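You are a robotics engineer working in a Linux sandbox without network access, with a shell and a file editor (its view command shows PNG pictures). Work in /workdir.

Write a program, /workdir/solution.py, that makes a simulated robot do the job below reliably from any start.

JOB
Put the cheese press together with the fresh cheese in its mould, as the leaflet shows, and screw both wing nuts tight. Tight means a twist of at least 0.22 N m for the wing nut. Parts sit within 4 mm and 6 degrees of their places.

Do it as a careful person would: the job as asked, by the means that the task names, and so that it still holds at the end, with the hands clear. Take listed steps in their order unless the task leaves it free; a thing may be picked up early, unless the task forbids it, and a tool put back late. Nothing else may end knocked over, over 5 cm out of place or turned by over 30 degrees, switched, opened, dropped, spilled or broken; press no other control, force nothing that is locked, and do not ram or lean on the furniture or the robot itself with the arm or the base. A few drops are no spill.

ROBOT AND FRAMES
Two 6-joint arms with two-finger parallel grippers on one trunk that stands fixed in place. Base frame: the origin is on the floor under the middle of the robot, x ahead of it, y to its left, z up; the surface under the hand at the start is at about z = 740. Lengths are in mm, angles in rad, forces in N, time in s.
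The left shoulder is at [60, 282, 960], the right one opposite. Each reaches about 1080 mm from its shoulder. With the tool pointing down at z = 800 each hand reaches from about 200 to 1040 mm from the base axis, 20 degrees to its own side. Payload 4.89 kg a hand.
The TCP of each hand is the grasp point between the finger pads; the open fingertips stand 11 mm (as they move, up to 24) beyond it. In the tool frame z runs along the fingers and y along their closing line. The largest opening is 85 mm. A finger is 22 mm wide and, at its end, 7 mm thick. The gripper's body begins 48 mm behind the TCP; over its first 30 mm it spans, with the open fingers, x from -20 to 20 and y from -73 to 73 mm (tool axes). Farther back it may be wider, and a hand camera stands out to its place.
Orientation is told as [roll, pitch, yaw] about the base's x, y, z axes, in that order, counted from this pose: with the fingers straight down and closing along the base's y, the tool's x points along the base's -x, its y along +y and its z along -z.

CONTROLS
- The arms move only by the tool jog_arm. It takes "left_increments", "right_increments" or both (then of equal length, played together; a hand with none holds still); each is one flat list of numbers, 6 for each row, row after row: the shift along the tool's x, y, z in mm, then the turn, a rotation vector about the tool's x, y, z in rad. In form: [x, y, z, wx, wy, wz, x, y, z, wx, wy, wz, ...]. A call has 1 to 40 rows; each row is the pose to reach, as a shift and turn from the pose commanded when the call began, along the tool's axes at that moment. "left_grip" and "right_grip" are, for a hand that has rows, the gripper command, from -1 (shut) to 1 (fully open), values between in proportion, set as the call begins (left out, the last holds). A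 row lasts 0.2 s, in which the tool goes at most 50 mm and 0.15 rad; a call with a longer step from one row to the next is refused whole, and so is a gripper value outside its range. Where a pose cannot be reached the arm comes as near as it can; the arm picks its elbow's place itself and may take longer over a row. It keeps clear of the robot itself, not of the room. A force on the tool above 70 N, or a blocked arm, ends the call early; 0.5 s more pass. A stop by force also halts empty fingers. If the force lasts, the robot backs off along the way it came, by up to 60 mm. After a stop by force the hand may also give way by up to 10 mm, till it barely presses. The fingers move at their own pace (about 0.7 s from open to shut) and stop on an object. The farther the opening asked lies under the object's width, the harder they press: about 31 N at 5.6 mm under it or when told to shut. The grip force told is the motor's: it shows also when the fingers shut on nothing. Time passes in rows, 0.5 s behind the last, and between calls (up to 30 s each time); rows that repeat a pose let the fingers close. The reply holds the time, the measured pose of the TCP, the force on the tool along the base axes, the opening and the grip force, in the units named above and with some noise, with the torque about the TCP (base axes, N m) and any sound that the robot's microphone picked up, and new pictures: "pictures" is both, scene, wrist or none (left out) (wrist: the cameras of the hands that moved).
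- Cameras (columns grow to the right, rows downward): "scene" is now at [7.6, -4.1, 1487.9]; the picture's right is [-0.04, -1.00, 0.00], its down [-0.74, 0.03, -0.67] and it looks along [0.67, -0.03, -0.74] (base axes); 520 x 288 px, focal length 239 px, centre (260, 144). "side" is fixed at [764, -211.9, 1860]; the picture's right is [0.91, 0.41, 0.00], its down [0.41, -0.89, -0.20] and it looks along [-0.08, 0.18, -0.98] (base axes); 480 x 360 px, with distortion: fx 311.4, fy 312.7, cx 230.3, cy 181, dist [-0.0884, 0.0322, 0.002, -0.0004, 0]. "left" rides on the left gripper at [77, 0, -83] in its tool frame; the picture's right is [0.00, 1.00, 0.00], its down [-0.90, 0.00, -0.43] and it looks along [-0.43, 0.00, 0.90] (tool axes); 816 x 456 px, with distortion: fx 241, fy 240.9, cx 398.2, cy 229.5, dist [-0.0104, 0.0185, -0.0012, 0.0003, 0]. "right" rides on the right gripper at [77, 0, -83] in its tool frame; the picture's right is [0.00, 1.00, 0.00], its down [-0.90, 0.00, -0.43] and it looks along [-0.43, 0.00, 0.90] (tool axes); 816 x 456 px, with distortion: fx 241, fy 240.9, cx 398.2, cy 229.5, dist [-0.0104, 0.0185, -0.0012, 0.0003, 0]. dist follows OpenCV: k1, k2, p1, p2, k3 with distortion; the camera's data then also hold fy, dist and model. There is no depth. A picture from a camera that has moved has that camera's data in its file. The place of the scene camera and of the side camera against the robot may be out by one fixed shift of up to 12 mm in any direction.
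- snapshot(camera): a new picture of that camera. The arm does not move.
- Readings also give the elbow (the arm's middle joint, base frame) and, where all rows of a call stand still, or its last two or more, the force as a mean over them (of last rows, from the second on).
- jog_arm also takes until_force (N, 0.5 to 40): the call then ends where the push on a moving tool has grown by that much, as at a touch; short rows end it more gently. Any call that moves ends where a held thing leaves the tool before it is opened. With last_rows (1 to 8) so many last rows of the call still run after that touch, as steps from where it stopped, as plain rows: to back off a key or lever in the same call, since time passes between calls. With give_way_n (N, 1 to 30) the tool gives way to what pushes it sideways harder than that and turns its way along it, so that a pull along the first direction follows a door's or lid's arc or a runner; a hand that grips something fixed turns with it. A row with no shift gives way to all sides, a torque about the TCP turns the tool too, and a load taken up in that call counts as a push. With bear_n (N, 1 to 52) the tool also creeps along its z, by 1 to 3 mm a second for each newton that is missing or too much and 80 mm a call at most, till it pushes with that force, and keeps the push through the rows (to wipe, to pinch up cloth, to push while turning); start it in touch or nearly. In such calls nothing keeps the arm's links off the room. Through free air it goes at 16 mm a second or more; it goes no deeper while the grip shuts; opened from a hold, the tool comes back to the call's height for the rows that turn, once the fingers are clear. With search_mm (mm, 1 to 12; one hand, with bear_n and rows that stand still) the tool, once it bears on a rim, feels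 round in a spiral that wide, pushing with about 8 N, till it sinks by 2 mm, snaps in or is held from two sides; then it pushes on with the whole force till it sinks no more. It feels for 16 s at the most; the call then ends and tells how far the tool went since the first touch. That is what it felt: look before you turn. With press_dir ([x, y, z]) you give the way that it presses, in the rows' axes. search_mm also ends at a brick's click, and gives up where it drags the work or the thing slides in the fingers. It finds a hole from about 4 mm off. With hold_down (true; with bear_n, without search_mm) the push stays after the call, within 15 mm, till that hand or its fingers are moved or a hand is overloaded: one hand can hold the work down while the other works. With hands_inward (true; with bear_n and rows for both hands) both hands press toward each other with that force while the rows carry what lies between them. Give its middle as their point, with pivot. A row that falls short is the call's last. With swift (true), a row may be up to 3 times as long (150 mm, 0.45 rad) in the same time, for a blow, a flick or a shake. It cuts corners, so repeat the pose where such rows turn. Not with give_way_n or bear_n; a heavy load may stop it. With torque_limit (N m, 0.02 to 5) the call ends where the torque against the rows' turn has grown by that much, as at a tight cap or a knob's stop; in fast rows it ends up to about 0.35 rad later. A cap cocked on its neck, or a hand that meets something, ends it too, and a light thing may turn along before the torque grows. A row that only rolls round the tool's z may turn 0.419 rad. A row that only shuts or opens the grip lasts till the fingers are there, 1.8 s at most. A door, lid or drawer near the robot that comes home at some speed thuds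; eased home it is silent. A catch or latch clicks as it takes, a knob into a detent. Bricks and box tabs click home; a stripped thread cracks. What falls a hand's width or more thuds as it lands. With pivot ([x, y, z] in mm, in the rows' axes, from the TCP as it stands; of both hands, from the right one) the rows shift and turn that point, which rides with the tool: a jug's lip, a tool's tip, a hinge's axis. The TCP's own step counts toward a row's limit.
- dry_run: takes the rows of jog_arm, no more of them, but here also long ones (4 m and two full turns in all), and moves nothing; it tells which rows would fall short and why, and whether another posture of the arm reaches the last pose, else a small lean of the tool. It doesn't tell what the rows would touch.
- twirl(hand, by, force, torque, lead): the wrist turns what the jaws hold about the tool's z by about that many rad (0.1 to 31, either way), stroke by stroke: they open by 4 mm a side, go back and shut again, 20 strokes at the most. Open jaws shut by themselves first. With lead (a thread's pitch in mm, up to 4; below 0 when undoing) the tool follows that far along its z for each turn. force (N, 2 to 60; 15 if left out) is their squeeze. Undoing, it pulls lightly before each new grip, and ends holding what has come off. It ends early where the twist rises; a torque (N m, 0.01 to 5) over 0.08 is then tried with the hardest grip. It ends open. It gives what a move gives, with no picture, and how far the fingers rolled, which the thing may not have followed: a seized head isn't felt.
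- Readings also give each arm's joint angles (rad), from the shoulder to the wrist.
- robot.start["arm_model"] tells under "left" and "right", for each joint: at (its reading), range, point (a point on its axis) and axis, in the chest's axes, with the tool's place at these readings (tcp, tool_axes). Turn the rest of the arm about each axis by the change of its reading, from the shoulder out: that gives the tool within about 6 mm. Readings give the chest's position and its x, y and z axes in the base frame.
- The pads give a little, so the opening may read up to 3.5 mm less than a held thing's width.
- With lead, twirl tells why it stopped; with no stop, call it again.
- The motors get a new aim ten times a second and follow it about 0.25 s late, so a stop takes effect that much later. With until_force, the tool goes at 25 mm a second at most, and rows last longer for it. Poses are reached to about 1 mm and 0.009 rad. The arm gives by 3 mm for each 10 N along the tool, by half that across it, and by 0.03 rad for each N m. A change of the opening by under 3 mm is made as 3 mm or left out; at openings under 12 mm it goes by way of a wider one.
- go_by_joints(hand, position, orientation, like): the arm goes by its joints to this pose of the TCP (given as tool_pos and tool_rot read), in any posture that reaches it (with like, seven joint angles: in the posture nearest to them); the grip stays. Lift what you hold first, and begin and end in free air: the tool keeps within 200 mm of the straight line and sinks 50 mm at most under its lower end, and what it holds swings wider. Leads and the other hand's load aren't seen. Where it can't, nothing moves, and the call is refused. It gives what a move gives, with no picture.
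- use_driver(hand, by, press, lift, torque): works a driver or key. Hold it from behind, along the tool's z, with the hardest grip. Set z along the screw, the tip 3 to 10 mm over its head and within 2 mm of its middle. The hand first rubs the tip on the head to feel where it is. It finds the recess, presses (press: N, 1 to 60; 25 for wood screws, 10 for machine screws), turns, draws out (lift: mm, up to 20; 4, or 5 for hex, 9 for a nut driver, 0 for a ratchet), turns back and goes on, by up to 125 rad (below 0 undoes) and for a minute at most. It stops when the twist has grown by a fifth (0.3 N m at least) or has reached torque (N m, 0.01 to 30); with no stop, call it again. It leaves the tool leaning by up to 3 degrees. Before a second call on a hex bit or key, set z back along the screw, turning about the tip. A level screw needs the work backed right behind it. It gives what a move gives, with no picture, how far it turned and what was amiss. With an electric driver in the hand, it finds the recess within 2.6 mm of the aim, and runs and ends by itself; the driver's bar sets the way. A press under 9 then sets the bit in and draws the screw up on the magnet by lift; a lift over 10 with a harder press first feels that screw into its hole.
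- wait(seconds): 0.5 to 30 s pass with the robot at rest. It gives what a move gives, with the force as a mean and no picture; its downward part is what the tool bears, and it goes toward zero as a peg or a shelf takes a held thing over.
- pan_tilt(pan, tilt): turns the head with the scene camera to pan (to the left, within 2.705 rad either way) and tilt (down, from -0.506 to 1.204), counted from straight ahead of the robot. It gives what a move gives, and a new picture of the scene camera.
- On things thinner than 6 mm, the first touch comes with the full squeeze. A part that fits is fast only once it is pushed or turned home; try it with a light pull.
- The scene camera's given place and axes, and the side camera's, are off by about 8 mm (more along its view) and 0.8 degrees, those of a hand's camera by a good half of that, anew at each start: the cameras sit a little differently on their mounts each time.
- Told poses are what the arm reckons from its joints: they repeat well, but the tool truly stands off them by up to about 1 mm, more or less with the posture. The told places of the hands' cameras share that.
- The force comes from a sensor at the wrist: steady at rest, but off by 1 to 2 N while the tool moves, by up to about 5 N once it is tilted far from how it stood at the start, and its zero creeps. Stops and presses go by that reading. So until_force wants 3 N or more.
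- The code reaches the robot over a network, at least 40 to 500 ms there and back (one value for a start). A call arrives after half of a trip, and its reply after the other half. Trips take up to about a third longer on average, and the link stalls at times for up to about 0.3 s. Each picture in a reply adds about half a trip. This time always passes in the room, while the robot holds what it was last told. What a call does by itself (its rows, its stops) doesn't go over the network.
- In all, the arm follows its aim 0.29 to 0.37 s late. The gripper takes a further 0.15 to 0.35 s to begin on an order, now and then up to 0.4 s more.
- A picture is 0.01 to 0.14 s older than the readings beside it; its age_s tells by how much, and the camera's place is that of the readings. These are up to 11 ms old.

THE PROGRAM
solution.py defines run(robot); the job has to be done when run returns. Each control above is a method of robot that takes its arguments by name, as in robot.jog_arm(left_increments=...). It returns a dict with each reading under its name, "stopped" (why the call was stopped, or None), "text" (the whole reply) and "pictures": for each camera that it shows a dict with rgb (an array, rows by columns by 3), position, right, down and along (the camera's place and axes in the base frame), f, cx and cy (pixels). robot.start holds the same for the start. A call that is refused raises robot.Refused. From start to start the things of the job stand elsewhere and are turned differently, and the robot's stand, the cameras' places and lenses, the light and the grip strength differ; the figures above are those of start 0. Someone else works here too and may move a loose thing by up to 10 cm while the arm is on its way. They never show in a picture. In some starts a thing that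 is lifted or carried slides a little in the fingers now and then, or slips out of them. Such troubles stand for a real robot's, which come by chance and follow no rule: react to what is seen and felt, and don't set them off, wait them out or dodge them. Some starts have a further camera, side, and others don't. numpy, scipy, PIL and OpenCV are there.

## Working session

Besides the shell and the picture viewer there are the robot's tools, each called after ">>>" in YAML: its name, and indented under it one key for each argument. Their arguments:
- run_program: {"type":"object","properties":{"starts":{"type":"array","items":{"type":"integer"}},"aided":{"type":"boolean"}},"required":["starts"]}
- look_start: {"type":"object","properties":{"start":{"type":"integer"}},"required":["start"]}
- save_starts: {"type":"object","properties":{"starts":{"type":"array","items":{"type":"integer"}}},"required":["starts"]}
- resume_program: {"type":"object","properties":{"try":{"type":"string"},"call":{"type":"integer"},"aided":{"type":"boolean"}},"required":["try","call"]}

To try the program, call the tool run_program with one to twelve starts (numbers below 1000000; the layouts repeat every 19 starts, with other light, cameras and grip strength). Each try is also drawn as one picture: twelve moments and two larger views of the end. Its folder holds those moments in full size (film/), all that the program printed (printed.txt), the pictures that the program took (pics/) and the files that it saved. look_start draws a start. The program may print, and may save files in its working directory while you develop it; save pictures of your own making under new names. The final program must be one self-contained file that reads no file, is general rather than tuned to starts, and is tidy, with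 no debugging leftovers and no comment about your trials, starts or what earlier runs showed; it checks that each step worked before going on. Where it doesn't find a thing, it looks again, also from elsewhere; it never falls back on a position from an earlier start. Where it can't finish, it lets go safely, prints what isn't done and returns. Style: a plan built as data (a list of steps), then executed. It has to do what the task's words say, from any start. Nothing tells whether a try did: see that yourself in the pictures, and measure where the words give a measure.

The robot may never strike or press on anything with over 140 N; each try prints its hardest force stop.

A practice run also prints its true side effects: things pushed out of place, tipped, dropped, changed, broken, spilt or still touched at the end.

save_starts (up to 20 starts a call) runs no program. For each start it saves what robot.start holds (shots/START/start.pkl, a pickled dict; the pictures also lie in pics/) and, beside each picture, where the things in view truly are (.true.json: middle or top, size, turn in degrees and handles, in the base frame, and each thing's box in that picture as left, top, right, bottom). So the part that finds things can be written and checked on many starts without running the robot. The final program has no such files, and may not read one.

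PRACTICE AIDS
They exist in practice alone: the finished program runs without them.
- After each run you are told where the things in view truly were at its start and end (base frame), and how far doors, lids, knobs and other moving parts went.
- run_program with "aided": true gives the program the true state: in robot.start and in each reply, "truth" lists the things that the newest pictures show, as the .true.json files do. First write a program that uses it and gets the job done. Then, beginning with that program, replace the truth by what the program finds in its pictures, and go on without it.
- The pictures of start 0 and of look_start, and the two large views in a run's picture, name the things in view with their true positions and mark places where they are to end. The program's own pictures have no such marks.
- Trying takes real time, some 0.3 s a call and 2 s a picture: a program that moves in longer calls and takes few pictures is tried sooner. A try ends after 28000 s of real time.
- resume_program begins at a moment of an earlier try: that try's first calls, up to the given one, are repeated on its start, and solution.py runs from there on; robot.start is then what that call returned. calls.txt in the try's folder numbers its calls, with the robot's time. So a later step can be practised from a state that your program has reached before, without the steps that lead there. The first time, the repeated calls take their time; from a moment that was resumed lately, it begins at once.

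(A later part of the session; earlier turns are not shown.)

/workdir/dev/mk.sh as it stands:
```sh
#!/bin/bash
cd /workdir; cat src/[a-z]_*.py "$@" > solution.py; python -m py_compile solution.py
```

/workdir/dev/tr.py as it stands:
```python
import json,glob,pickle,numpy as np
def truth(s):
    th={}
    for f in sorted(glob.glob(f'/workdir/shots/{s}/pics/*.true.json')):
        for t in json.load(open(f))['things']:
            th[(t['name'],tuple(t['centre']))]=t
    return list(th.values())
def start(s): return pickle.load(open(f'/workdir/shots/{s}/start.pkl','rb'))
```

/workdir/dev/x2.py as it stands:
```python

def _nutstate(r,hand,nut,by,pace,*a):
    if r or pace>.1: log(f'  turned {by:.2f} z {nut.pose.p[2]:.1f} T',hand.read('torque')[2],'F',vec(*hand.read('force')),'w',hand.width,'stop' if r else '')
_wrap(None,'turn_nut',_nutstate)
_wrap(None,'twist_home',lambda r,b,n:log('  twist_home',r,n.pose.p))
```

```bash
cd /workdir/dev && export OMP_NUM_THREADS=1 && (python d1.py 19 20 21 23 24 26 > ../v/d1a.txt 2>&1 & python p1.py 0 1 2 3 4 5 6 7 8 9 10 11 12 13 14 15 16 17 18 > ../v/p1.txt 2>&1; wait); cat ../v/d1a.txt | cut -c1-330; cat ../v/p1.txt | cut -c1-220
```

```text
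19 table [659.5 -12.9 739.6] -0.06 leaf [  28. -305.] 0.1 q0.95 t1| pres 0.83 whey 1.05 moul 1.06 chee 1.09^17 bar 0.73 boar 0.77 stra 0.93 foll 0.66 push 0.61 wing 0.60 0.63 spac 1.09 1.04 spri 0.76 0.68 coll 0.82 0.81 16s
20 table [ 658.9 -115.2  737.6] 0.02 leaf [  33. -287.] -0.6 q0.94 t1| pres 0.94 whey 1.05 moul 1.09 chee 1.11^1 bar 0.99 boar 0.91 stra 1.03 foll 0.61 push 0.65 wing 0.58 0.60 spac 1.02 0.97 spri 0.91 0.71 coll 0.88 0.84 17s
21 table [709.3 -65.5 739.9] -0.01 leaf [  28. -288.] 0.3 q0.98 t1| pres 0.82 whey 1.11 moul 1.09 chee 1.13^16 bar 0.68 boar 0.85 stra 0.84 foll 0.57 push 0.60 wing 0.63 0.58 spac 1.00 0.98 spri 0.77 0.73 coll 0.90 0.88 16s
23 table [659.4 -14.5 740.4] -0.06 leaf [  24. -309.] -0.1 q1.00 t1| pres 0.88 whey 1.13 moul 1.03 chee 1.08^0 bar 1.06 boar 0.80 stra 0.96 foll 0.55 push 0.62 wing 0.68 0.52 spac 1.09 1.01 spri 0.79 0.47 coll 0.89 0.54 16s
24 table [ 659.3 -113.5  739.3] 0.03 leaf [  34. -292.] 0.2 q1.04 t1| pres 0.92 whey 1.11 moul 1.13 chee 1.06^3 bar 0.90 boar 0.73 stra 0.91 foll 0.66 push 0.60 wing 0.59 0.64 spac 1.08 1.09 spri 0.65 0.63 coll 0.92 0.91 17s
26 table [ 660.1 -215.5  738.1] -0.13 leaf [  28. -302.] 0.3 q0.94 t1| pres 0.87 whey 1.00 moul 1.10 chee 1.10^1 bar 0.75 boar 0.81 stra 0.89 foll 0.50 push 0.61 wing 0.65 0.57 spac 1.04 0.98 spri 0.72 0.53 coll 0.90 0.87 17s
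0 shift [0. 0. 0.]  bar:L44 spa:R47 spa:R39/0.4 spr:L46 spr:L45 col:R43/0.2 col:R35/0.6 win:L48:L33/0.9:L51 win:R49:R32/-0.7:R51 14s
1 shift [0. 0. 0.]  bar:R44 spa:R47 spa:R47 spr:R40/0.2 spr:R33/0.6 col:R48 col:R48 win:R39/0.3:R29/-0.7:R50 win:R32/0.9:R50 9s
grip left [737.95  50.99 790.58   1.59   0.  ]
2 shift [-19.05 -11.     0.  ]  bar:L44 spa:L47 spa:R44 spr:L46 spr:R40/0.2 col:R44 col:R43/-0.2 win:R28/-0.7:R48 win:R27/0.7:R32/-0.7:R46 11s
3 shift [0. 0. 0.]  bar:R44 spa:R46 spa:R38/0.4 spr:R38/-0.3 spr:R34/0.6 col:L48 col:R44/0.2 win!:R17e/-0.7:L49:R31/-0.7:R51 win:R30/-0.7:R51 17s
4 shift [0. 0. 0.]  bar:L42 spa:R47 spa:R46 spr:L46 spr:R44 col:L48 col:R46 win:R49:R33/-0.7:R51 win:R34/0.7:R32/-0.7:R49 17s
5 shift [0. 0. 0.]  bar:L44 spa:R47 spa:R42/-0.2 spr:R45 spr:R33/0.6 col:R47 col:R45 win:R33/-0.7:R51 win:R44:R31/-0.7:R49 10s
6 shift [0. 0. 0.]  bar:R46/0.2:R44 spa:L47 spa:R47 spr:L46 spr:R46 col:L47 col:R48 win:R49:L33/0.9:R50 win:R13e/0.9:R31/-0.7:R49 14s
7 shift [0. 0. 0.]  bar:R42 spa:R47 spa:R41/0.2 spr:R46 spr:R35/-0.3 col:R48 col:R46 win:L49:L33/0.9:R51 win:R28e/0.7:R32/-0.7:R51 13s
8 shift [0. 0. 0.]  bar:R43 spa:R47 spa:R41 spr:R46 spr:R46 col:R48 col:R40/-0.3 win:R34/-0.7:R51 win:R35/0.4:R25/-0.7:R46 13s
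9 shift [0. 0. 0.]  bar:R44 spa:R45 spa:R47 spr:R42/-0.2 spr:R46 col:R45 col:R41/0.2 win:R47:R32/-0.7:R48 win:R33/0.9:R50 9s
10 shift [0. 0. 0.]  bar:R43 spa:R47 spa:R47 spr:R46 spr:R46 col:R46 col:R48 win:R39/0.3:R31/-0.7:R51 win:R22e/-0.7:R31/-0.7:R50 12s
11 shift [0. 0. 0.]  bar:R34 spa:L47 spa:R46 spr:L46 spr:R45 col:L48 col:R46 win:R48:R34/-0.7:L47 win:R26/0.7:R32/-0.7:R47 14s
grip left [761.    10.   790.58   1.57   0.  ]
12 shift [-40.57  10.87   0.  ]  bar:R43 spa:R46 spa:R47 spr:R41 spr:L46 col:R46 col:R35/0.6 win:L24/0.9:R44 win:R38/-0.3:R33/-0.7:R51 14s
13 shift [0. 0. 0.]  bar:R44 spa:R47 spa:R40/-0.3 spr:R46 spr:R39/-0.2 col:R48 col:L48 win:R48:R32/-0.7:R51 win:R19e/-0.7:R33/-0.7:R51 12s
14 shift [0. 0. 0.]  bar:L44 spa:L35/0.2 spa:R47 spr:R37/-0.3 spr:R37/0.4 col:R46 col:R48 win:R36e/0.3:R32/-0.7:R51 win:R23e/-0.7:L33/0.9:R51 13s
15 shift [0. 0. 0.]  bar:R43 spa:L47 spa:R44 spr:L46 spr:R46 col:R42 col:R44/0.2 win:R46:R33/-0.7:R49 win:R40/0.3:R27/-0.7:R51 17s
16 shift [0. 0. 0.]  bar:L44 spa:L47 spa:R47 spr:L43 spr:R37/0.4 col:R43/-0.2 col:R43/0.2 win:L49:L33/0.9:L51 win:R32/-0.7:R49 12s
17 shift [0. 0. 0.]  bar:R44 spa:L41/-0.2 spa:L47 spr:L46 spr:L46 col:R48 col:R39/0.4 win:R33e/-0.3:R25/-0.7:R50 win:R32/-0.7:R51 9s
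18 shift [0. 0. 0.]  bar:R44 spa:L39/-0.3 spa:L35/0.6 spr:R46 spr:L46 col:R48 col:R44 win:R42/0.3:R24/-0.7:R51 win:R34/0.7:R29/-0.7:R49 13s
```

```bash
cd /workdir && dev/mk.sh dev/hook.py dev/x2.py
```

```text
(no output)
```

>>> run_program:
  starts: [69,78,80,82,65,71]
  aided: true

```text
start 69: the program ran to its end; ended at 282 s after 97 calls; force stops 0; side effects: none; picture: runs/025_start69/film.png
truly, at the start (base frame, mm): cheese press base middle [761.0, -50.0, 858.0], turned 180.0 degrees; whey tray middle [550.0, 199.0, 750.0], turned 2.0 degrees; mould strainer middle [480.0, 383.0, 749.0], turned -115.0 degrees; cheese mould middle [601.0, 379.0, 772.0], turned -64.0 degrees; fresh cheese middle [807.0, 129.0, 761.0], turned 103.0 degrees; press follower middle [822.0, 376.0, 757.0], turned -49.0 degrees; pusher block middle [645.0, -426.0, 763.0], turned 127.0 degrees; press bar middle [496.0, -295.0, 749.0], turned -91.0 degrees; spring spacer middle [620.0, -253.0, 747.0], turned 106.0 degrees; press spring middle [579.0, -113.0, 759.0], turned -19.0 degrees; brass collar middle [511.0, -95.0, 744.0], turned 127.0 degrees; spring spacer middle [602.0, -184.0, 747.0], turned -28.0 degrees; press spring middle [464.0, -89.0, 759.0], turned 153.0 degrees; brass collar middle [517.0, -502.0, 744.0], turned 76.0 degrees; wing nut middle [435.0, -409.0, 749.0], turned -120.0 degrees; wing nut middle [583.0, -53.0, 749.0], turned -65.0 degrees
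truly, at the end (base frame, mm): cheese press base middle [761.0, -50.0, 858.0], turned 180.0 degrees; whey tray middle [550.0, 199.0, 750.0], turned 2.0 degrees; mould strainer middle [480.0, 383.0, 749.0], turned -115.0 degrees; cheese mould middle [601.0, 379.0, 772.0], turned -64.0 degrees; fresh cheese middle [807.0, 129.0, 761.0], turned 103.0 degrees; press follower middle [822.0, 376.0, 757.0], turned -49.0 degrees; pusher block middle [645.0, -426.0, 763.0], turned 127.0 degrees; press bar middle [496.0, -295.0, 749.0], turned -91.0 degrees; spring spacer middle [620.0, -253.0, 747.0], turned 106.0 degrees; press spring middle [579.0, -113.0, 759.0], turned -19.0 degrees; brass collar middle [511.0, -95.0, 744.0], turned 127.0 degrees; spring spacer middle [602.0, -184.0, 747.0], turned -28.0 degrees; press spring middle [464.0, -89.0, 759.0], turned 153.0 degrees; brass collar middle [517.0, -502.0, 744.0], turned 76.0 degrees; wing nut middle [435.0, -409.0, 749.0], turned -120.0 degrees; wing nut middle [583.0, -53.0, 749.0], turned -65.0 degrees
[268]   trouble: the wing nut is nowhere to be seen
[282] Not done: see that the base stands within reach; set the whey tray between the pins of the base; set the strainer into the tray; stand the mould in the strainer; put the cheese into the mould; lay the follower on the cheese; set the pusher block over the follower's knob; slide the bar down both rods; slide a spacer onto a rod; slide a spacer onto a rod; slide a spring onto a rod; slide a spring onto a rod; slide a collar onto a rod; slide a collar onto a rod; screw a wing nut down a rod; screw a wing nut down a rod; tighten both wing nuts.

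start 78: the program ran to its end; ended at 555 s after 288 calls; force stops 1, the hardest at 362 N; side effects: cp spring0 on the floor; cp base is still touched; cp bar is still touched; picture: runs/025_start78/film.png
truly, at the start (base frame, mm): cheese press base middle [739.0, -9.0, 858.0], turned 1.0 degrees; whey tray middle [589.0, 250.0, 750.0], turned -80.0 degrees; mould strainer middle [560.0, 378.0, 749.0], turned -107.0 degrees; cheese mould middle [773.0, 358.0, 772.0], turned -37.0 degrees; fresh cheese middle [771.0, 131.0, 768.0], turned 119.0 degrees; press follower middle [888.0, 326.0, 757.0], turned 34.0 degrees; pusher block middle [682.0, -265.0, 763.0], turned -62.0 degrees; press bar middle [527.0, -243.0, 749.0], turned 83.0 degrees; spring spacer middle [663.0, -133.0, 747.0], turned 140.0 degrees; press spring middle [560.0, -107.0, 759.0], turned -163.0 degrees; brass collar middle [620.0, -406.0, 744.0], turned -85.0 degrees; spring spacer middle [549.0, 11.0, 747.0], turned -146.0 degrees; press spring middle [569.0, -404.0, 759.0], turned 114.0 degrees; brass collar middle [683.0, -408.0, 744.0], turned -148.0 degrees; wing nut middle [696.0, -454.0, 749.0], turned -178.0 degrees; wing nut middle [591.0, -511.0, 749.0], turned -41.0 degrees
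truly, at the end (base frame, mm): cheese press base middle [652.0, -166.0, 860.0], turned 96.0 degrees; whey tray middle [653.0, -165.0, 782.0], turned 6.0 degrees; mould strainer middle [653.0, -163.0, 785.0], turned -4.0 degrees; cheese mould middle [651.0, -165.0, 821.0], turned 12.0 degrees; fresh cheese middle [661.0, -151.0, 816.0], turned 147.0 degrees; press follower middle [633.0, -190.0, 821.0], turned 131.0 degrees; pusher block middle [623.0, -203.0, 816.0], turned -127.0 degrees; press bar middle [603.0, -240.0, 826.0], turned -41.0 degrees; spring spacer middle [745.0, -204.0, 748.0], turned 111.0 degrees; press spring middle [-1165.0, 1657.0, 10.0], turned -131.0 degrees; brass collar middle [620.0, -406.0, 744.0], turned -85.0 degrees; spring spacer middle [536.0, 334.0, 747.0], turned 25.0 degrees; press spring middle [569.0, -404.0, 759.0], turned 114.0 degrees; brass collar middle [683.0, -408.0, 744.0], turned -148.0 degrees; wing nut middle [696.0, -454.0, 749.0], turned -178.0 degrees; wing nut middle [591.0, -511.0, 749.0], turned -41.0 degrees
[477]   trouble: the press base can't be made out
[485]   trouble: the left arm did not get there (stopped in row 18 (left hand): the force on the tool passed its limit at 362 N (the readings are from after the stop); the commanded pose is now the measured one)
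[486]   trouble: the left arm did not get there (None)
[488]   trouble: the left arm did not get there (None)
[489]   trouble: the left arm did not get there (None)
[490]   trouble: the left arm did not get there (None)
[491]   trouble: the left arm did not get there (None)
[492]   trouble: the left arm did not get there (None)
[493]   trouble: the left arm did not get there (None)
[507]   trouble: the left arm did not get there (None)
[522]   trouble: the left arm did not get there (None)
[524]   trouble: the left arm did not get there (None)
[530]   trouble: the left arm did not get there (stopped in row 4 (left hand): the arm was blocked (forearm on something outside); the commanded pose is now the measured one)
[535]   trouble: the left arm did not get there (stopped in row 4 (left hand): the arm was blocked (forearm on something outside); the commanded pose is now the measured one)
[540]   trouble: the left arm did not get there (stopped in row 3 (left hand): the arm was blocked (forearm on something outside); the commanded pose is now the measured one)
[545]   trouble: the left arm did not get there (stopped in row 3 (left hand): the arm was blocked (forearm on something outside); the commanded pose is now the measured one)
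[550]   trouble: the left arm did not get there (stopped in row 3 (left hand): the arm was blocked; the commanded pose is now the measured one)
[554]   trouble: the left arm did not get there (None)
[554] Not done: slide the bar down both rods; slide a spacer onto a rod; slide a spacer onto a rod; slide a spring onto a rod; slide a spring onto a rod; slide a collar onto a rod; slide a collar onto a rod; screw a wing nut down a rod; screw a wing nut down a rod; tighten both wing nuts; take the hands clear.

start 80: the program ran to its end; ended at 1411 s after 628 calls; force stops 0; side effects: none; picture: runs/025_start80/film.png
truly, at the start (base frame, mm): cheese press base middle [732.0, 44.0, 858.0], turned -44.0 degrees; whey tray middle [542.0, 277.0, 750.0], turned -90.0 degrees; mould strainer middle [637.0, 418.0, 749.0], turned 175.0 degrees; cheese mould middle [824.0, 244.0, 772.0], turned 39.0 degrees; fresh cheese middle [513.0, 141.0, 761.0], turned 9.0 degrees; press follower middle [824.0, 386.0, 757.0], turned -7.0 degrees; pusher block middle [525.0, 31.0, 763.0], turned 51.0 degrees; press bar middle [523.0, -230.0, 749.0], turned -82.0 degrees; spring spacer middle [636.0, -167.0, 747.0], turned 166.0 degrees; press spring middle [461.0, -227.0, 759.0], turned -120.0 degrees; brass collar middle [462.0, 60.0, 744.0], turned -173.0 degrees; spring spacer middle [616.0, -118.0, 747.0], turned -1.0 degrees; press spring middle [530.0, -79.0, 759.0], turned -31.0 degrees; brass collar middle [621.0, -323.0, 744.0], turned -85.0 degrees; wing nut middle [562.0, -492.0, 749.0], turned -6.0 degrees; wing nut middle [625.0, -269.0, 749.0], turned -14.0 degrees
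truly, at the end (base frame, mm): cheese press base middle [734.0, 46.0, 858.0], turned -45.0 degrees; whey tray middle [735.0, 46.0, 781.0], turned -45.0 degrees; mould strainer middle [735.0, 46.0, 783.0], turned 174.0 degrees; cheese mould middle [734.0, 45.0, 811.0], turned -7.0 degrees; fresh cheese middle [736.0, 44.0, 800.0], turned 11.0 degrees; press follower middle [733.0, 44.0, 837.0], turned -52.0 degrees; pusher block middle [732.0, 45.0, 853.0], turned 47.0 degrees; press bar middle [735.0, 46.0, 885.0], turned -45.0 degrees; spring spacer middle [674.0, 106.0, 901.0], turned 172.0 degrees; press spring middle [672.0, 105.0, 927.0], turned -149.0 degrees; brass collar middle [796.0, -13.0, 950.0], turned -171.0 degrees; spring spacer middle [795.0, -14.0, 902.0], turned -1.0 degrees; press spring middle [794.0, -15.0, 928.0], turned -31.0 degrees; brass collar middle [673.0, 106.0, 950.0], turned -118.0 degrees; wing nut middle [674.0, 106.0, 966.0], turned -165.0 degrees; wing nut middle [795.0, -14.0, 966.0], turned -12.0 degrees
[560]   trouble: the right arm did not get there (None)
[561]   trouble: the right arm did not get there (None)
[1411] The press is put together and both wing nuts are tight.

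start 82: the program ran to its end; ended at 1671 s after 709 calls; force stops 0; side effects: none; picture: runs/025_start82/film.png
truly, at the start (base frame, mm): cheese press base middle [700.0, -15.0, 858.0], turned -90.0 degrees; whey tray middle [589.0, 231.0, 750.0], turned -105.0 degrees; mould strainer middle [658.0, 384.0, 749.0], turned 166.0 degrees; cheese mould middle [892.0, 383.0, 772.0], turned 148.0 degrees; fresh cheese middle [778.0, 337.0, 761.0], turned 136.0 degrees; press follower middle [864.0, 154.0, 757.0], turned -45.0 degrees; pusher block middle [844.0, -10.0, 763.0], turned -176.0 degrees; press bar middle [513.0, -421.0, 749.0], turned 90.0 degrees; spring spacer middle [584.0, 36.0, 747.0], turned -129.0 degrees; press spring middle [503.0, -180.0, 759.0], turned 151.0 degrees; brass collar middle [636.0, -167.0, 744.0], turned -87.0 degrees; spring spacer middle [536.0, -266.0, 747.0], turned -13.0 degrees; press spring middle [578.0, -334.0, 759.0], turned -146.0 degrees; brass collar middle [587.0, -147.0, 744.0], turned -170.0 degrees; wing nut middle [652.0, -489.0, 749.0], turned 85.0 degrees; wing nut middle [591.0, -265.0, 749.0], turned 10.0 degrees
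truly, at the end (base frame, mm): cheese press base middle [700.0, -15.0, 858.0], turned -89.0 degrees; whey tray middle [700.0, -15.0, 781.0], turned -89.0 degrees; mould strainer middle [700.0, -16.0, 783.0], turned 151.0 degrees; cheese mould middle [700.0, -15.0, 811.0], turned -166.0 degrees; fresh cheese middle [700.0, -14.0, 799.0], turned 123.0 degrees; press follower middle [700.0, -14.0, 837.0], turned -44.0 degrees; pusher block middle [700.0, -13.0, 853.0], turned -176.0 degrees; press bar middle [700.0, -15.0, 885.0], turned 91.0 degrees; spring spacer middle [701.0, -100.0, 902.0], turned -136.0 degrees; press spring middle [701.0, -98.0, 928.0], turned 148.0 degrees; brass collar middle [702.0, -100.0, 950.0], turned -18.0 degrees; spring spacer middle [699.0, 70.0, 901.0], turned -30.0 degrees; press spring middle [698.0, 72.0, 927.0], turned -170.0 degrees; brass collar middle [699.0, 71.0, 950.0], turned 164.0 degrees; wing nut middle [699.0, 70.0, 966.0], turned 152.0 degrees; wing nut middle [701.0, -100.0, 966.0], turned 30.0 degrees
[416]   trouble: the bar is not free to be gripped
[1119]   trouble: the wing nut was not between the fingers (31 mm)
[1120]   trouble: it has slipped out of the fingers
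[1671] The press is put together and both wing nuts are tight.

start 65: the program ran to its end; ended at 1739 s after 738 calls; force stops 0; side effects: none; picture: runs/025_start65/film.png
truly, at the start (base frame, mm): cheese press base middle [738.0, -36.0, 858.0], turned 94.0 degrees; whey tray middle [530.0, -38.0, 750.0], turned -77.0 degrees; mould strainer middle [586.0, 315.0, 749.0], turned -76.0 degrees; cheese mould middle [736.0, 350.0, 772.0], turned -170.0 degrees; fresh cheese middle [589.0, 82.0, 761.0], turned 158.0 degrees; press follower middle [524.0, 195.0, 757.0], turned -26.0 degrees; pusher block middle [553.0, -513.0, 763.0], turned -141.0 degrees; press bar middle [490.0, -330.0, 749.0], turned 95.0 degrees; spring spacer middle [656.0, -316.0, 747.0], turned -59.0 degrees; press spring middle [567.0, -153.0, 759.0], turned -74.0 degrees; brass collar middle [487.0, -522.0, 744.0], turned -46.0 degrees; spring spacer middle [598.0, -263.0, 747.0], turned -174.0 degrees; press spring middle [645.0, -368.0, 759.0], turned -86.0 degrees; brass collar middle [590.0, -321.0, 744.0], turned -69.0 degrees; wing nut middle [627.0, -570.0, 749.0], turned -2.0 degrees; wing nut middle [570.0, -206.0, 749.0], turned -108.0 degrees
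truly, at the end (base frame, mm): cheese press base middle [735.0, -33.0, 858.0], turned 92.0 degrees; whey tray middle [734.0, -34.0, 781.0], turned -88.0 degrees; mould strainer middle [734.0, -35.0, 783.0], turned -78.0 degrees; cheese mould middle [734.0, -34.0, 811.0], turned -171.0 degrees; fresh cheese middle [735.0, -34.0, 799.0], turned 159.0 degrees; press follower middle [734.0, -33.0, 837.0], turned -33.0 degrees; pusher block middle [734.0, -33.0, 853.0], turned -82.0 degrees; press bar middle [735.0, -34.0, 885.0], turned 92.0 degrees; spring spacer middle [732.0, 52.0, 901.0], turned -55.0 degrees; press spring middle [738.0, -119.0, 927.0], turned -79.0 degrees; brass collar middle [731.0, 51.0, 950.0], turned 6.0 degrees; spring spacer middle [738.0, -118.0, 901.0], turned -180.0 degrees; press spring middle [730.0, 50.0, 927.0], turned -116.0 degrees; brass collar middle [738.0, -119.0, 950.0], turned -76.0 degrees; wing nut middle [731.0, 51.0, 966.0], turned -177.0 degrees; wing nut middle [738.0, -118.0, 966.0], turned -138.0 degrees
[133]   trouble: the whey tray has not gone home
[170]   trouble: the whey tray has not gone home
[431]   trouble: it has slipped out of the fingers
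[713]   trouble: it has slipped out of the fingers
[1738] The press is put together and both wing nuts are tight.

start 71: the program ran to its end; ended at 1422 s after 644 calls; force stops 0; side effects: none; picture: runs/025_start71/film.png
truly, at the start (base frame, mm): cheese press base middle [658.0, 27.0, 858.0], turned -87.0 degrees; whey tray middle [501.0, -17.0, 750.0], turned 95.0 degrees; mould strainer middle [503.0, 402.0, 749.0], turned -1.0 degrees; cheese mould middle [648.0, 388.0, 772.0], turned -84.0 degrees; fresh cheese middle [820.0, 294.0, 761.0], turned -142.0 degrees; press follower middle [755.0, 424.0, 757.0], turned -142.0 degrees; pusher block middle [506.0, 149.0, 763.0], turned 38.0 degrees; press bar middle [504.0, -204.0, 749.0], turned -92.0 degrees; spring spacer middle [592.0, -214.0, 747.0], turned -142.0 degrees; press spring middle [655.0, -122.0, 759.0], turned -46.0 degrees; brass collar middle [660.0, -293.0, 744.0], turned 78.0 degrees; spring spacer middle [773.0, -48.0, 747.0], turned 111.0 degrees; press spring middle [551.0, -406.0, 759.0], turned 30.0 degrees; brass collar middle [441.0, -213.0, 744.0], turned 74.0 degrees; wing nut middle [516.0, -466.0, 749.0], turned 84.0 degrees; wing nut middle [607.0, -377.0, 749.0], turned -95.0 degrees
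truly, at the end (base frame, mm): cheese press base middle [671.0, 13.0, 858.0], turned -99.0 degrees; whey tray middle [672.0, 12.0, 781.0], turned 81.0 degrees; mould strainer middle [672.0, 11.0, 783.0], turned -13.0 degrees; cheese mould middle [672.0, 11.0, 811.0], turned -96.0 degrees; fresh cheese middle [673.0, 13.0, 799.0], turned -156.0 degrees; press follower middle [672.0, 11.0, 837.0], turned -154.0 degrees; pusher block middle [672.0, 11.0, 853.0], turned 24.0 degrees; press bar middle [671.0, 12.0, 885.0], turned -99.0 degrees; spring spacer middle [684.0, 97.0, 901.0], turned -165.0 degrees; press spring middle [657.0, -69.0, 928.0], turned -58.0 degrees; brass collar middle [658.0, -71.0, 950.0], turned 61.0 degrees; spring spacer middle [657.0, -71.0, 902.0], turned 89.0 degrees; press spring middle [682.0, 97.0, 927.0], turned -115.0 degrees; brass collar middle [684.0, 97.0, 950.0], turned 20.0 degrees; wing nut middle [684.0, 97.0, 966.0], turned 133.0 degrees; wing nut middle [657.0, -71.0, 966.0], turned -25.0 degrees
[1422] The press is put together and both wing nuts are tight.
```

```bash
cd /workdir; tail -n 62 runs/025_start78/log.txt | head -n 36 | cut -c1-300; echo; cat runs/025_start69/log.txt | cut -c1-300 | head -20
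```

```text
[477|248]   refit rod ends shift [-1.   1.9 -0.1] q [0.01, 0.0] err [ -1.8 -18.   -0.1] tilt 0.0/4 dyaw -15.8
[477|248]   trouble: the press base can't be made out
[480|249]    > jog_arm {} pos [ 732.3  -11.7 1059.9] F [  0.6   0.1 -12.2] T [-0.17, 0.02, 0.02] w 36.0  
[485|250]    > jog_arm {} pos [ 619.3 -149.   872.2] F [ -8.2   1.9 -24.7] T [0.74, -0.08, -0.23] w 51.3 stopped in row 18 (left hand): the force on the tool passed its limit at 362 N (the readings are from after the stop); the commanded pose is now the measured one stops so far: 1, the hardest at 3
[485|250]   trouble: the left arm did not get there (stopped in row 18 (left hand): the force on the tool passed its limit at 362 N (the readings are from after the stop); the commanded pose is now the measured one)
[486|251]    > jog_arm {} pos [ 644.  -164.1  922. ] F [-1.   0.5 -6.6] T [-0.85, -0.4, 0.11] w 41.1  left hand out of reach, approached as far as the arm can: row 3 (row 3: joint 3 at its end (1 is at the shoulder); short by 10.0 mm and 0.0 rad) heard: thud, thud, thud, thud stops so far: 1, the ha
[486|251]   trouble: the left arm did not get there (None)
[488|252]    > jog_arm {} pos [ 643.9 -164.   930.9] F [  0.3   0.1 -11.4] T [-1.24, -0.23, -0.03] w 41.1  left hand out of reach, approached as far as the arm can: row 2 (row 2: joint 3 at its end (1 is at the shoulder); short by 11.0 mm and 0.0 rad) stops so far: 1, the hardest at 362 N
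[488|252]   trouble: the left arm did not get there (None)
[489|253]    > jog_arm {} pos [ 643.3 -163.5  943.8] F [ -0.5  -0.1 -13.4] T [-1.45, -0.07, -0.02] w 40.5  left hand out of reach, approached as far as the arm can: row 2 (row 2: joint 3 at its end (1 is at the shoulder); short by 11.0 mm and 0.0 rad) stops so far: 1, the hardest at 362 N
[489|253]   trouble: the left arm did not get there (None)
[490|254]    > jog_arm {} pos [ 640.6 -161.   951.7] F [  0.4   0.5 -13.2] T [-1.45, 0.09, 0.04] w 40.5  left hand out of reach, approached as far as the arm can: row 2 (row 2: joint 3 at its end (1 is at the shoulder); short by 11.0 mm and 0.0 rad) stops so far: 1, the hardest at 362 N
[490|254]   trouble: the left arm did not get there (None)
[491|255]    > jog_arm {} pos [ 638.7 -160.   961.9] F [ -0.2   0.2 -13.2] T [-1.36, -0.01, 0.0] w 40.5  left hand out of reach, approached as far as the arm can: row 2 (row 2: joint 3 at its end (1 is at the shoulder); short by 11.0 mm and 0.0 rad) stops so far: 1, the hardest at 362 N
[491|255]   trouble: the left arm did not get there (None)
[492|256]    > jog_arm {} pos [ 637.6 -158.8  971.1] F [ -0.4   0.3 -12.9] T [-1.34, -0.03, 0.01] w 40.5  left hand out of reach, approached as far as the arm can: row 2 (row 2: joint 3 at its end (1 is at the shoulder); short by 11.0 mm and 0.0 rad) stops so far: 1, the hardest at 362 N
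[492|256]   trouble: the left arm did not get there (None)
[493|257]    > jog_arm {} pos [ 636.6 -156.9  981.1] F [ -0.2   0.4 -12.7] T [-1.3, -0.03, 0.0] w 40.5  left hand out of reach, approached as far as the arm can: row 2 (row 2: joint 3 at its end (1 is at the shoulder); short by 11.0 mm and 0.0 rad) stops so far: 1, the hardest at 362 N
[493|257]   trouble: the left arm did not get there (None)
[493|257] - take the hands clear
[503|258]    > jog_arm {} pos [430.7 278.8 869.4] F [ 0.2  1.  -0.7] T [-0.16, -0.02, 0.01] w 39.4  stops so far: 1, the hardest at 362 N
[507|259]    > jog_arm {} pos [ 360.9  432.4 1139.1] F [ 0.2  0.5 -0.2] T [-0.07, -0.03, 0.01] w 39.4  stops so far: 1, the hardest at 362 N
[507|259]   trouble: the left arm did not get there (None)
[516|260]    > jog_arm {} pos [496.7 -77.6 818.2] F [-2.1  3.   0.4] T [-0.3, -0.19, 0.13] w 39.4  stops so far: 1, the hardest at 362 N
[520|261]    > jog_arm {} pos [ 551.4 -281.5  798.1] F [3.4 2.5 1.3] T [-0.24, 0.14, 0.19] w 39.4  stops so far: 1, the hardest at 362 N
[520|262]   held bar shift [ 0.  -0.1  0. ] turn [-0. -0. -0.] q 0.00 err [ -1.1  -0.1 -48.6] tilt 8.7/25 dyaw 0.3 w 39.4
[522|263]    > jog_arm {} pos [ 550.  -280.9  787.1] F [-4.9  4.8 20. ] T [-0.06, 0.2, -0.02] w 39.4  stops so far: 1, the hardest at 362 N
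[522|263]   trouble: the left arm did not get there (None)
[524|264]    > jog_arm {} pos [ 550.  -279.8  805.9] F [ 0.2 -0.2 -0.8] T [0.03, 0.04, 0.0] w 39.1  stops so far: 1, the hardest at 362 N
[524|264]   trouble: the left arm did not get there (None)
[525|265]    > jog_arm {} pos [ 550.6 -279.9  835.8] F [ 0.3  0.5 -0.6] T [-0.09, 0.04, 0.02] w 39.1  stops so far: 1, the hardest at 362 N
[528|266]    > jog_arm {} pos [ 618.6 -256.4  796.9] F [-5.7 -1.9  0.7] T [-0.03, -0.23, -0.11] w 39.1  stops so far: 1, the hardest at 362 N
[528|267]   held bar shift [ 0.   0.1 -0. ] turn [ 0.  -0.1  0. ] q 0.12 err [  6.2  -8.8 -37.5] tilt 0.7/32 dyaw 3.7 w 39.1
[530|268]    > jog_arm {} pos [ 623.5 -260.4  798.5] F [-4.8  2.4  1.9] T [-0.33, -0.58, 0.02] w 39.1 stopped in row 4 (left hand): the arm was blocked (forearm on something outside); the commanded pose is now the measured one the left forearm leant on something, up to 75 N hardest press of base, tr
[530|268]   trouble: the left arm did not get there (stopped in row 4 (left hand): the arm was blocked (forearm on something outside); the commanded pose is now the measured one)
[532|269]    > jog_arm {} pos [ 622.6 -261.   827.9] F [-2.6  0.4 -3. ] T [-0.09, -0.21, -0.02] w 39.1  the left forearm leant on something, up to 6 N hardest press of base, trunk or arm so far: 75 N stops so far: 2, the hardest at 362 N

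[0|0] - look the table over
[59|32] surveyed [659.1 -64.3 739.6] ['wing nut'] [(array([ 0.3, -5.1,  4.7]), array([1.1, 1.1, 1.1])), (array([ 1.9, -1.6, 11.9]), array([1.3, 1.3, 1.3]))]
[59|32] - see that the base stands within reach
[268|95]   trouble: the wing nut is nowhere to be seen
[277|96] - take the hands clear
[282|97] Not done: see that the base stands within reach; set the whey tray between the pins of the base; set the strainer into the tray; stand the mould in the strainer; put the cheese into the mould; lay the follower on the cheese; set the pusher block over the follower's knob; slide the bar down 
[282|97] real 275 cpu 82
```

View /workdir/runs/025_start78/film.png

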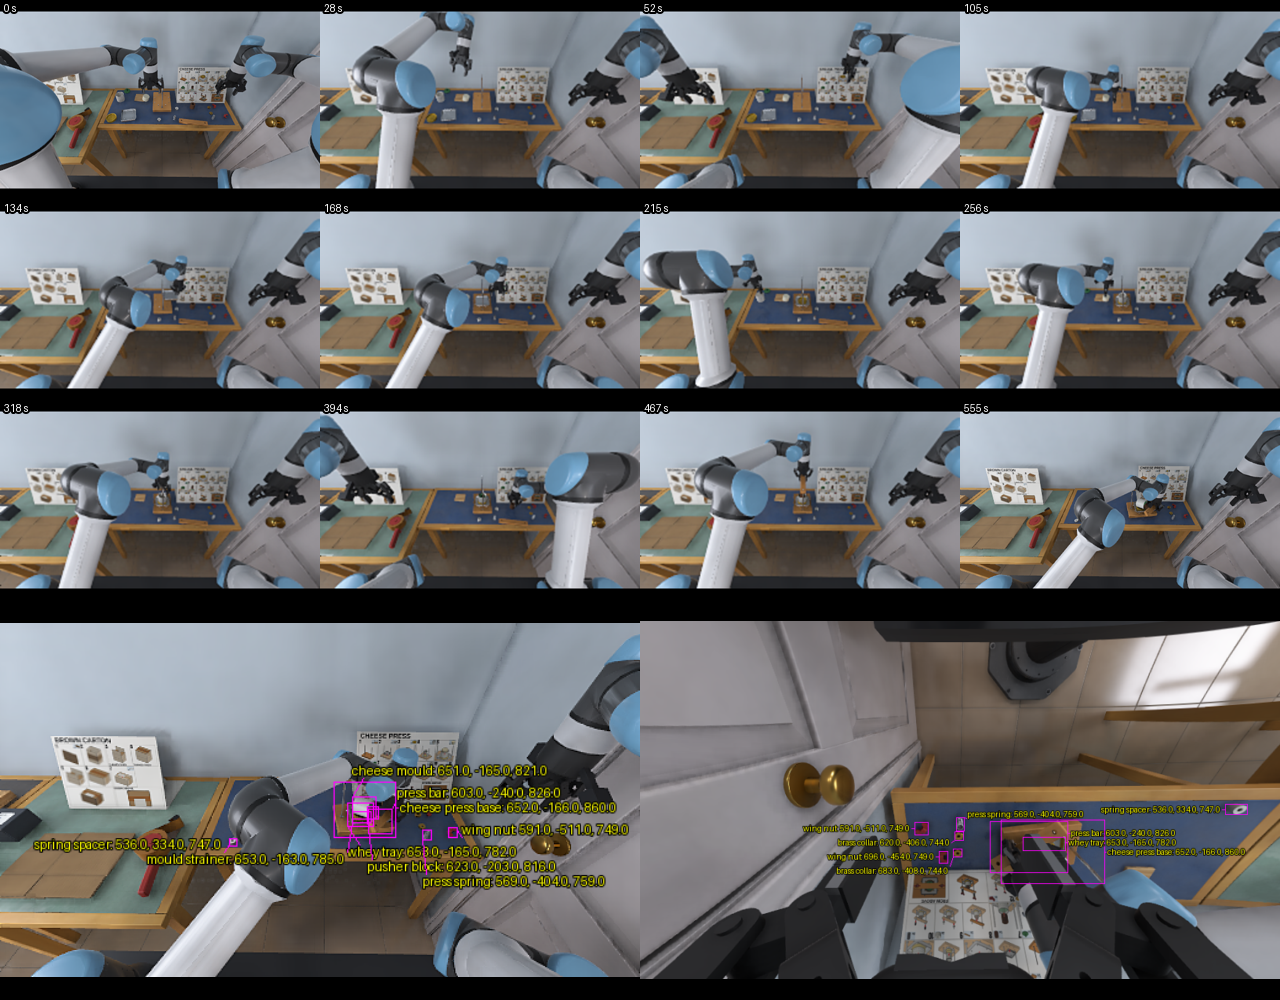

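```bash
cd /workdir && grep -n "" runs/025_start78/log.txt | sed -n '1,12p' | cut -c1-260; echo ...; awk -F'[|\\]]' '$2>=215 && $2<=250' runs/025_start78/log.txt | cut -c1-330; grep -n "press base" runs/025_start78/log.txt | cut -c1-170 | tail -22
```

```text
1:[0|0] - look the table over
2:[64|32] surveyed [709.4 -64.4 740.1] [] [(array([ 6.5,  3.1, -1.1]), array([1.1, 1.1, 1.1])), (array([0.2, 2. , 5.9]), array([1.2, 1.2, 1.1]))]
3:[64|32] - see that the base stands within reach
4:[100|38]   refit press base shift [ 0.5 -0.1  0.1] q [0.9, 0.75] err [-0.1 -0.5  0.1] tilt 0.0/0 dyaw 0.3
5:[100|38]   refit press base shift [ 0. -0.  0.] q [0.9, 0.75] err [-0.1 -0.5  0.1] tilt 0.0/0 dyaw 0.3
6:[105|41]   gripped press base left w 66.0 f 28.8 at [737.5  50.5 790.7   1.6   0. ] place [737.4  50.6 790.6   1.6   0. ] merit 3
7:[111|45]   refit press base shift [0.7 0.4 0. ] q [0.78] err [0.4 0.7 0.1] tilt 0.0/0 dyaw 0.3
8:[111|45] - set the whey tray between the pins of the base
9:[119|50]   refit whey tray shift [-0.8  0.1 -1.4] q [1.14, 1.08] err [-0.8  0.5  0.8] tilt 0.0/0 dyaw -0.2
10:[124|53]   gripped whey tray left w 2.7 f 24.2 at [597.5 196.8 773.9   0.2   0. ] place [721.6 -68.8 804.2   0.    0. ] merit 2
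11:[134|56]   held whey tray shift [ 0.1 -1.2  0.3] turn [ 0.6 -0.  -0.1] q 1.01 err [-0.8  0.2  1.3] tilt 0.6/1 dyaw 0.3 w 2.7
12:[136|58]   held whey tray shift [ 0.  -1.3  0.3] turn [ 0.6 -0.  -0.1] q 1.10 err [-0.6 -0.3  1.3] tilt 0.3/1 dyaw 0.3 w 2.7
...
[419|220]   refit press base shift [-0.2 -0.2  0.1] q [0.83, 0.64] err [-0.7  1.1  1.5] tilt 0.0/0 dyaw -0.1
[419|220]   refit pusher block shift [-1.9  0.4 -1.4] q [0.57, 0.43] err [-0.4  1.2  0.1] tilt 0.6/0
[419|220]   seated pusher block off [0.3 1.1] z 90.6 
[419|220] - slide the bar down both rods
[435|226]   refit bar shift [ 0.3 -0.1 -0. ] q [1.0, 0.93] err [ 0.2 -0.5  0.1] tilt 0.0/0 dyaw -0.2
[441|229]   gripped bar left w 36.0 f 26.1 at [ 529.  -228.7  766.9    1.4    0. ] place [733.3 -11.4 906.3   0.    0. ] merit -6
[449|232]   held bar shift [-0.6  0.1  0.4] turn [-0.2  0.1 -0.1] q 0.73 err [ 0.4  1.  -0.7] tilt 0.0/0 dyaw 0.4 w 36.0
[452|234]   held bar shift [-0.6  0.1  0.7] turn [-0.4  0.2 -0.1] q 0.84 err [ 0.2  1.  -0.6] tilt 0.3/0 dyaw -0.0 w 36.0
[454|236]   held bar shift [-0.5  0.   1.1] turn [-0.8  0.7  0. ] q 0.90 err [ 0.2  0.7 -1.5] tilt 1.0/0 dyaw 0.3 w 36.0
[454|236]   refit press base shift [ 0.8 -0.3 -0.9] q [0.87, 0.85, 0.94] err [0.1 0.8 0.6] tilt 0.0/0 dyaw -0.0
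[454|236]   refit rod ends shift [ 0.1 -2.7 -0.6] q [0.38, 0.73] err [ 0.2 -1.9 -0. ] tilt 0.0/0 dyaw -1.7
[460|239]   lower short 95.7 F [ 0.3  0.9 -0.6] off [ 0.3  0.3 95.7] stop
[467|240]    > jog_arm {'bear_n': 5, 'search_mm': 3.5} pos [732.9 -15.  995.2] F [ 3.4 -0.2  0.4] T [-0.08, 0.16, 0.06] w 36.0 stopped in row 2 (left hand): it sank and bears again, or is held from two sides; the commanded pose is now the measured one the left tool went since the first touch: [-1.3, -0.2, -4.6]
[468|241]   lower short 88.4 F [-0.5  1.3  0.8] off [ 0.2 -0.1 88.4] stop
[470|242]    > jog_arm {} pos [ 733.2  -15.3 1025.5] F [ -0.1   0.8 -13.1] T [-0.16, -0.25, 0.02] w 36.0  
[472|243]    > jog_arm {} pos [ 742.8   53.4 1051.2] F [  0.1   0.5 -12.7] T [-0.17, -0.23, 0.03] w 36.0  
[472|244]   held bar shift [-1.6 -0.1  3.1] turn [-0.  -6.4  0.2] q 0.84 err [ 1.7  0.2 -1.1] tilt 6.6/7 dyaw -0.4 w 36.0
[475|245]    > jog_arm {} pos [ 747.4  -75.8 1051.3] F [ -0.1   0.2 -12.4] T [-0.21, -0.17, -0.01] w 36.0  
[475|246]   held bar shift [-2.4 -0.1  2.9] turn [ 0.1 -6.8  0.2] q 0.64 err [ 2.3 -0.   0.1] tilt 6.7/10 dyaw 0.1 w 36.0
[477|247]    > jog_arm {} pos [ 733.   -11.1 1028.6] F [  0.4   0.2 -13.1] T [-0.22, -0.11, -0.02] w 36.0  
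[477|248]   held bar shift [-0.7 -0.   4.4] turn [-0.  -9.2  0.1] q 0.83 err [ 0.1  0.5 -1.8] tilt 9.0/10 dyaw 0.1 w 36.0
[477|248]   refit press base shift [ 4.9  3.8 -0. ] q [0.0, 0.0, 0.3] err [  3.9 -13.4   0.6] tilt 0.0/4 dyaw -17.2
[477|248]   refit press base shift [15.9  2.6  0. ] q [0.0, 0.01, 0.19] err [ 15.  -14.6   0.6] tilt 0.0/4 dyaw -13.8
[477|248]   refit rod ends shift [-1.   1.9 -0.1] q [0.01, 0.0] err [ -1.8 -18.   -0.1] tilt 0.0/4 dyaw -15.8
[477|248]   trouble: the press base can't be made out
[480|249]    > jog_arm {} pos [ 732.3  -11.7 1059.9] F [  0.6   0.1 -12.2] T [-0.17, 0.02, 0.02] w 36.0  
[485|250]    > jog_arm {} pos [ 619.3 -149.   872.2] F [ -8.2   1.9 -24.7] T [0.74, -0.08, -0.23] w 51.3 stopped in row 18 (left hand): the force on the tool passed its limit at 362 N (the readings are from after the stop); the commanded pose is now the measured one stops so far: 1, the hardest at 362 N
[485|250]   trouble: the left arm did not get there (stopped in row 18 (left hand): the force on the tool passed its limit at 362 N (the readings are from after the stop); the commanded pose is now the measured one)
13:[136|58]   refit press base shift [0.3 0.4 0.4] q [0.42, 0.57] err [0.7 1.  0.5] tilt 0.0/0 dyaw 0.4
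14:[136|58]   refit press base shift [ 0. -0.  0.] q [0.42, 0.58] err [0.7 1.  0.5] tilt 0.0/0 dyaw 0.4
18:[168|69]   refit press base shift [-0.3  2.1  0.1] q [0.94, 0.62] err [0.4 1.1 0.6] tilt 0.0/0 dyaw 0.0
26:[194|82]   refit press base shift [ 0.1 -0.4 -0.2] q [0.66, 0.88] err [0.4 0.8 0.4] tilt 0.0/0 dyaw -0.0
29:[207|91]   refit press base shift [0.2 0.1 0. ] q [0.88, 0.88] err [0.6 0.8 0.4] tilt 0.0/0 dyaw -0.0
38:[234|106]   refit press base shift [-0.1  0.1 -0.3] q [0.92, 0.75, 0.94] err [0.6 0.9 0.1] tilt 0.0/0 dyaw 0.0
41:[247|115]   refit press base shift [-0.1 -0.1  0.1] q [0.93, 0.82] err [0.5 0.8 0.2] tilt 0.0/0 dyaw -0.0
50:[272|130]   refit press base shift [0.  0.1 0.3] q [0.86, 0.77, 0.88] err [0.5 0.9 0.4] tilt 0.0/0 dyaw 0.0
53:[287|139]   refit press base shift [ 0.2 -0.1  0.3] q [0.83, 0.64] err [0.7 0.8 0.8] tilt 0.0/0 dyaw -0.1
55:[289|141]   refit press base shift [-0.1 -0.  -0.2] q [0.85, 0.66, 0.85] err [0.6 0.8 0.6] tilt 0.0/0 dyaw -0.0
58:[297|146]   refit press base shift [-0.1  0.3 -0.4] q [0.96, 0.93] err [0.6 1.  0.2] tilt 0.0/0 dyaw 0.0
61:[311|156]   refit press base shift [-0.  -0.1  0.1] q [0.92, 0.82] err [0.6 0.9 0.2] tilt 0.0/0 dyaw -0.0
64:[318|161]   refit press base shift [-0.1  0.1 -0.2] q [0.95, 0.94] err [0.4 1.  0. ] tilt 0.0/0 dyaw -0.0
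67:[332|171]   refit press base shift [-0.  -0.1  0. ] q [0.92, 0.84] err [0.4 0.9 0.1] tilt 0.0/0 dyaw 0.0
76:[358|186]   refit press base shift [-0.3 -0.2  0.1] q [0.95, 0.64, 0.96] err [0.1 0.6 0.2] tilt 0.0/0 dyaw -0.0
79:[373|195]   refit press base shift [ 0.2 -0.1  0.1] q [0.94, 0.85] err [0.3 0.5 0.3] tilt 0.0/0 dyaw -0.0
88:[405|211]   refit press base shift [-0.8  0.8  1. ] q [0.71, 0.87, 0.86] err [-0.5  1.3  1.3] tilt 0.0/0 dyaw -0.0
91:[419|220]   refit press base shift [-0.2 -0.2  0.1] q [0.83, 0.64] err [-0.7  1.1  1.5] tilt 0.0/0 dyaw -0.1
100:[454|236]   refit press base shift [ 0.8 -0.3 -0.9] q [0.87, 0.85, 0.94] err [0.1 0.8 0.6] tilt 0.0/0 dyaw -0.0
112:[477|248]   refit press base shift [ 4.9  3.8 -0. ] q [0.0, 0.0, 0.3] err [  3.9 -13.4   0.6] tilt 0.0/4 dyaw -17.2
113:[477|248]   refit press base shift [15.9  2.6  0. ] q [0.0, 0.01, 0.19] err [ 15.  -14.6   0.6] tilt 0.0/4 dyaw -13.8
115:[477|248]   trouble: the press base can't be made out
```

```bash
cd /workdir && cat dev/R.py dev/s6.py dev/s5.py dev/lg; sed -n '236,252p' runs/025_start78/calls.txt | cut -c1-250
```

```text
from L import *
import json
from PIL import Image
KN={k.name:k for k in list(NAMES.values())+[BOARD,LEAFLET,SHAFTS,ROD_ENDS]}
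class Run:
    def __init__(s,name):
        s.d=glob.glob(f'/workdir/runs/{name}')[0]; D=pickle.load(open(s.d+'/looks.pkl','rb')); s.looks={l['n']:l for l in D['looks']}; s.cams={}
        for h,(m,c,g) in D['cams'].items():
            cam=HandCamera.__new__(HandCamera); cam.mount=Pose(*m); cam.correction=Pose(*c); cam.gains=g; s.cams[h]=cam
        s.files=sorted((f[:-4] for f in glob.glob(s.d+'/pics/*.png') if not f.split('/')[-1].startswith('000_')),key=lambda f:int(f.split('/')[-1].split('_')[0])); s.file=dict(zip(s.looks,s.files)); s.nl=len(s.looks)
    def view(s,n):
        l=s.looks[n]; f=s.file[n]; p=json.load(open(f+'.json')); p['rgb']=np.array(Image.open(f+'.png').convert('RGB'))
        v=s.cams[l['side']].view(p,l['w']); v.n=n; v.side=l['side']; v.truth=l['truth']; v.things=[Thing(KN[k],Pose(*P),fit) for k,P,fit in l['things']]; v.table=Pose(*l['table'])
        v.held=l['held'] and (KN[l['held'][0]],Pose(*l['held'][1]),Pose(*l['held'][2]))
        if v.held: v.load=Thing(v.held[0],v.tool@v.held[2])
        return v
def draw(v,things,scale=1.5,box=None):
    im=v.rgb[:,:,::-1]; x0,y0,x1,y1=box or (0,0,816,456); im=cv2.resize(im[y0:y1,x0:x1],None,fx=scale,fy=scale,interpolation=cv2.INTER_CUBIC); load=v.load
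    for t in things:
        v.load=None if t is load else load
        o=Outline(t,v,[x for x in v.things if x.kind is not t.kind and x.kind is not ROD_ENDS] if t is not load else (),4)
        for p,r in zip(o.pixels,o.rim):
            q=(p-(x0,y0)+.5)*scale-.5; cv2.circle(im,(int(q[0]*8),int(q[1]*8)),8,(0,255,0) if r else (255,0,255),-1,cv2.LINE_AA,3)
    v.load=load; cv2.putText(im,str(v.n),(4,16),0,.55,(0,255,255),1); return im
from R import *
class Rb: pass
import tr
def rebuild(name,n):
    r=Run(name); v=r.view(n); rb=Rb(); rb.start=tr.start(int(name.split('start')[1])%19); b=Bench(rb); W=b.world; W.table=v.table; W.surveyed=True; W.things=v.things
    for h in b.hands:
        places = np.array([(x, y * h.outward, 1130, 0, 0) for x in (360, 420) for y in range(430, 229, -50)], float); h.home=places[h.clearance(places).clip(max=30).argmax()]; h.q=h.home
    return r,v,b
if __name__=='__main__':
    r,v,b=rebuild('022_start39',148); W=b.world; h=b.hands[0]; t=W.the(FOLLOWER); h.q=vec(811.9,224.1,785.2,.785,0); h.opening=8
    h.hold=tool_pose(h.q).inv@t.pose; h.thing=t; W.things=W.besides(t); h.q=raised(h.q,30)
    hover=raised(vec(565.6,-24,864.9,.785,0),46); first=b.beside(h,hover,(80,-80,40,-40,0,130,-130),2); print(first,h.clearance([h.q,first[0],hover],load=(t,h.hold)))
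    for z in range(0,300,25): print(z,h.clearance([raised(h.q,z),raised(first[0],z)],load=(t,h.hold)))
    print(len(h.find_way(first[0],830)))
import pickle,sys,glob,numpy as np
for d in sorted(glob.glob('/workdir/runs/'+sys.argv[1])):
    L=pickle.load(open(d+'/looks.pkl','rb'))['looks']; last=None; out=[]
    for l in L:
        b=[t for t in l['truth'] if t['name']=='cheese press base']
        if b:
            c=np.r_[b[0]['centre'][:2],b[0]['yaw']]
            if last is None or np.abs(c-last).max()>1.5: out.append(f"{l['n']}:{c.astype(int).tolist()}"); last=c
    print(d[-7:],' '.join(out))
#!/bin/bash
# lg RUN FROM TO [width]
awk -F'[][|]' -v a=$2 -v b=$3 '$3>=a && $3<=b' /workdir/runs/$1/log.txt | cut -c1-${4:-170}
236 453.9 s snapshot
237 455.9 s jog_arm
238 457.3 s jog_arm
239 459.8 s jog_arm
240 467.0 s jog_arm
241 468.3 s jog_arm
242 469.9 s jog_arm
243 472.1 s jog_arm
244 472.3 s snapshot
245 475.2 s jog_arm
246 475.3 s snapshot
247 477.2 s jog_arm
248 477.4 s snapshot
249 480.0 s jog_arm
250 484.9 s jog_arm
251 486.3 s jog_arm
252 487.5 s jog_arm
```

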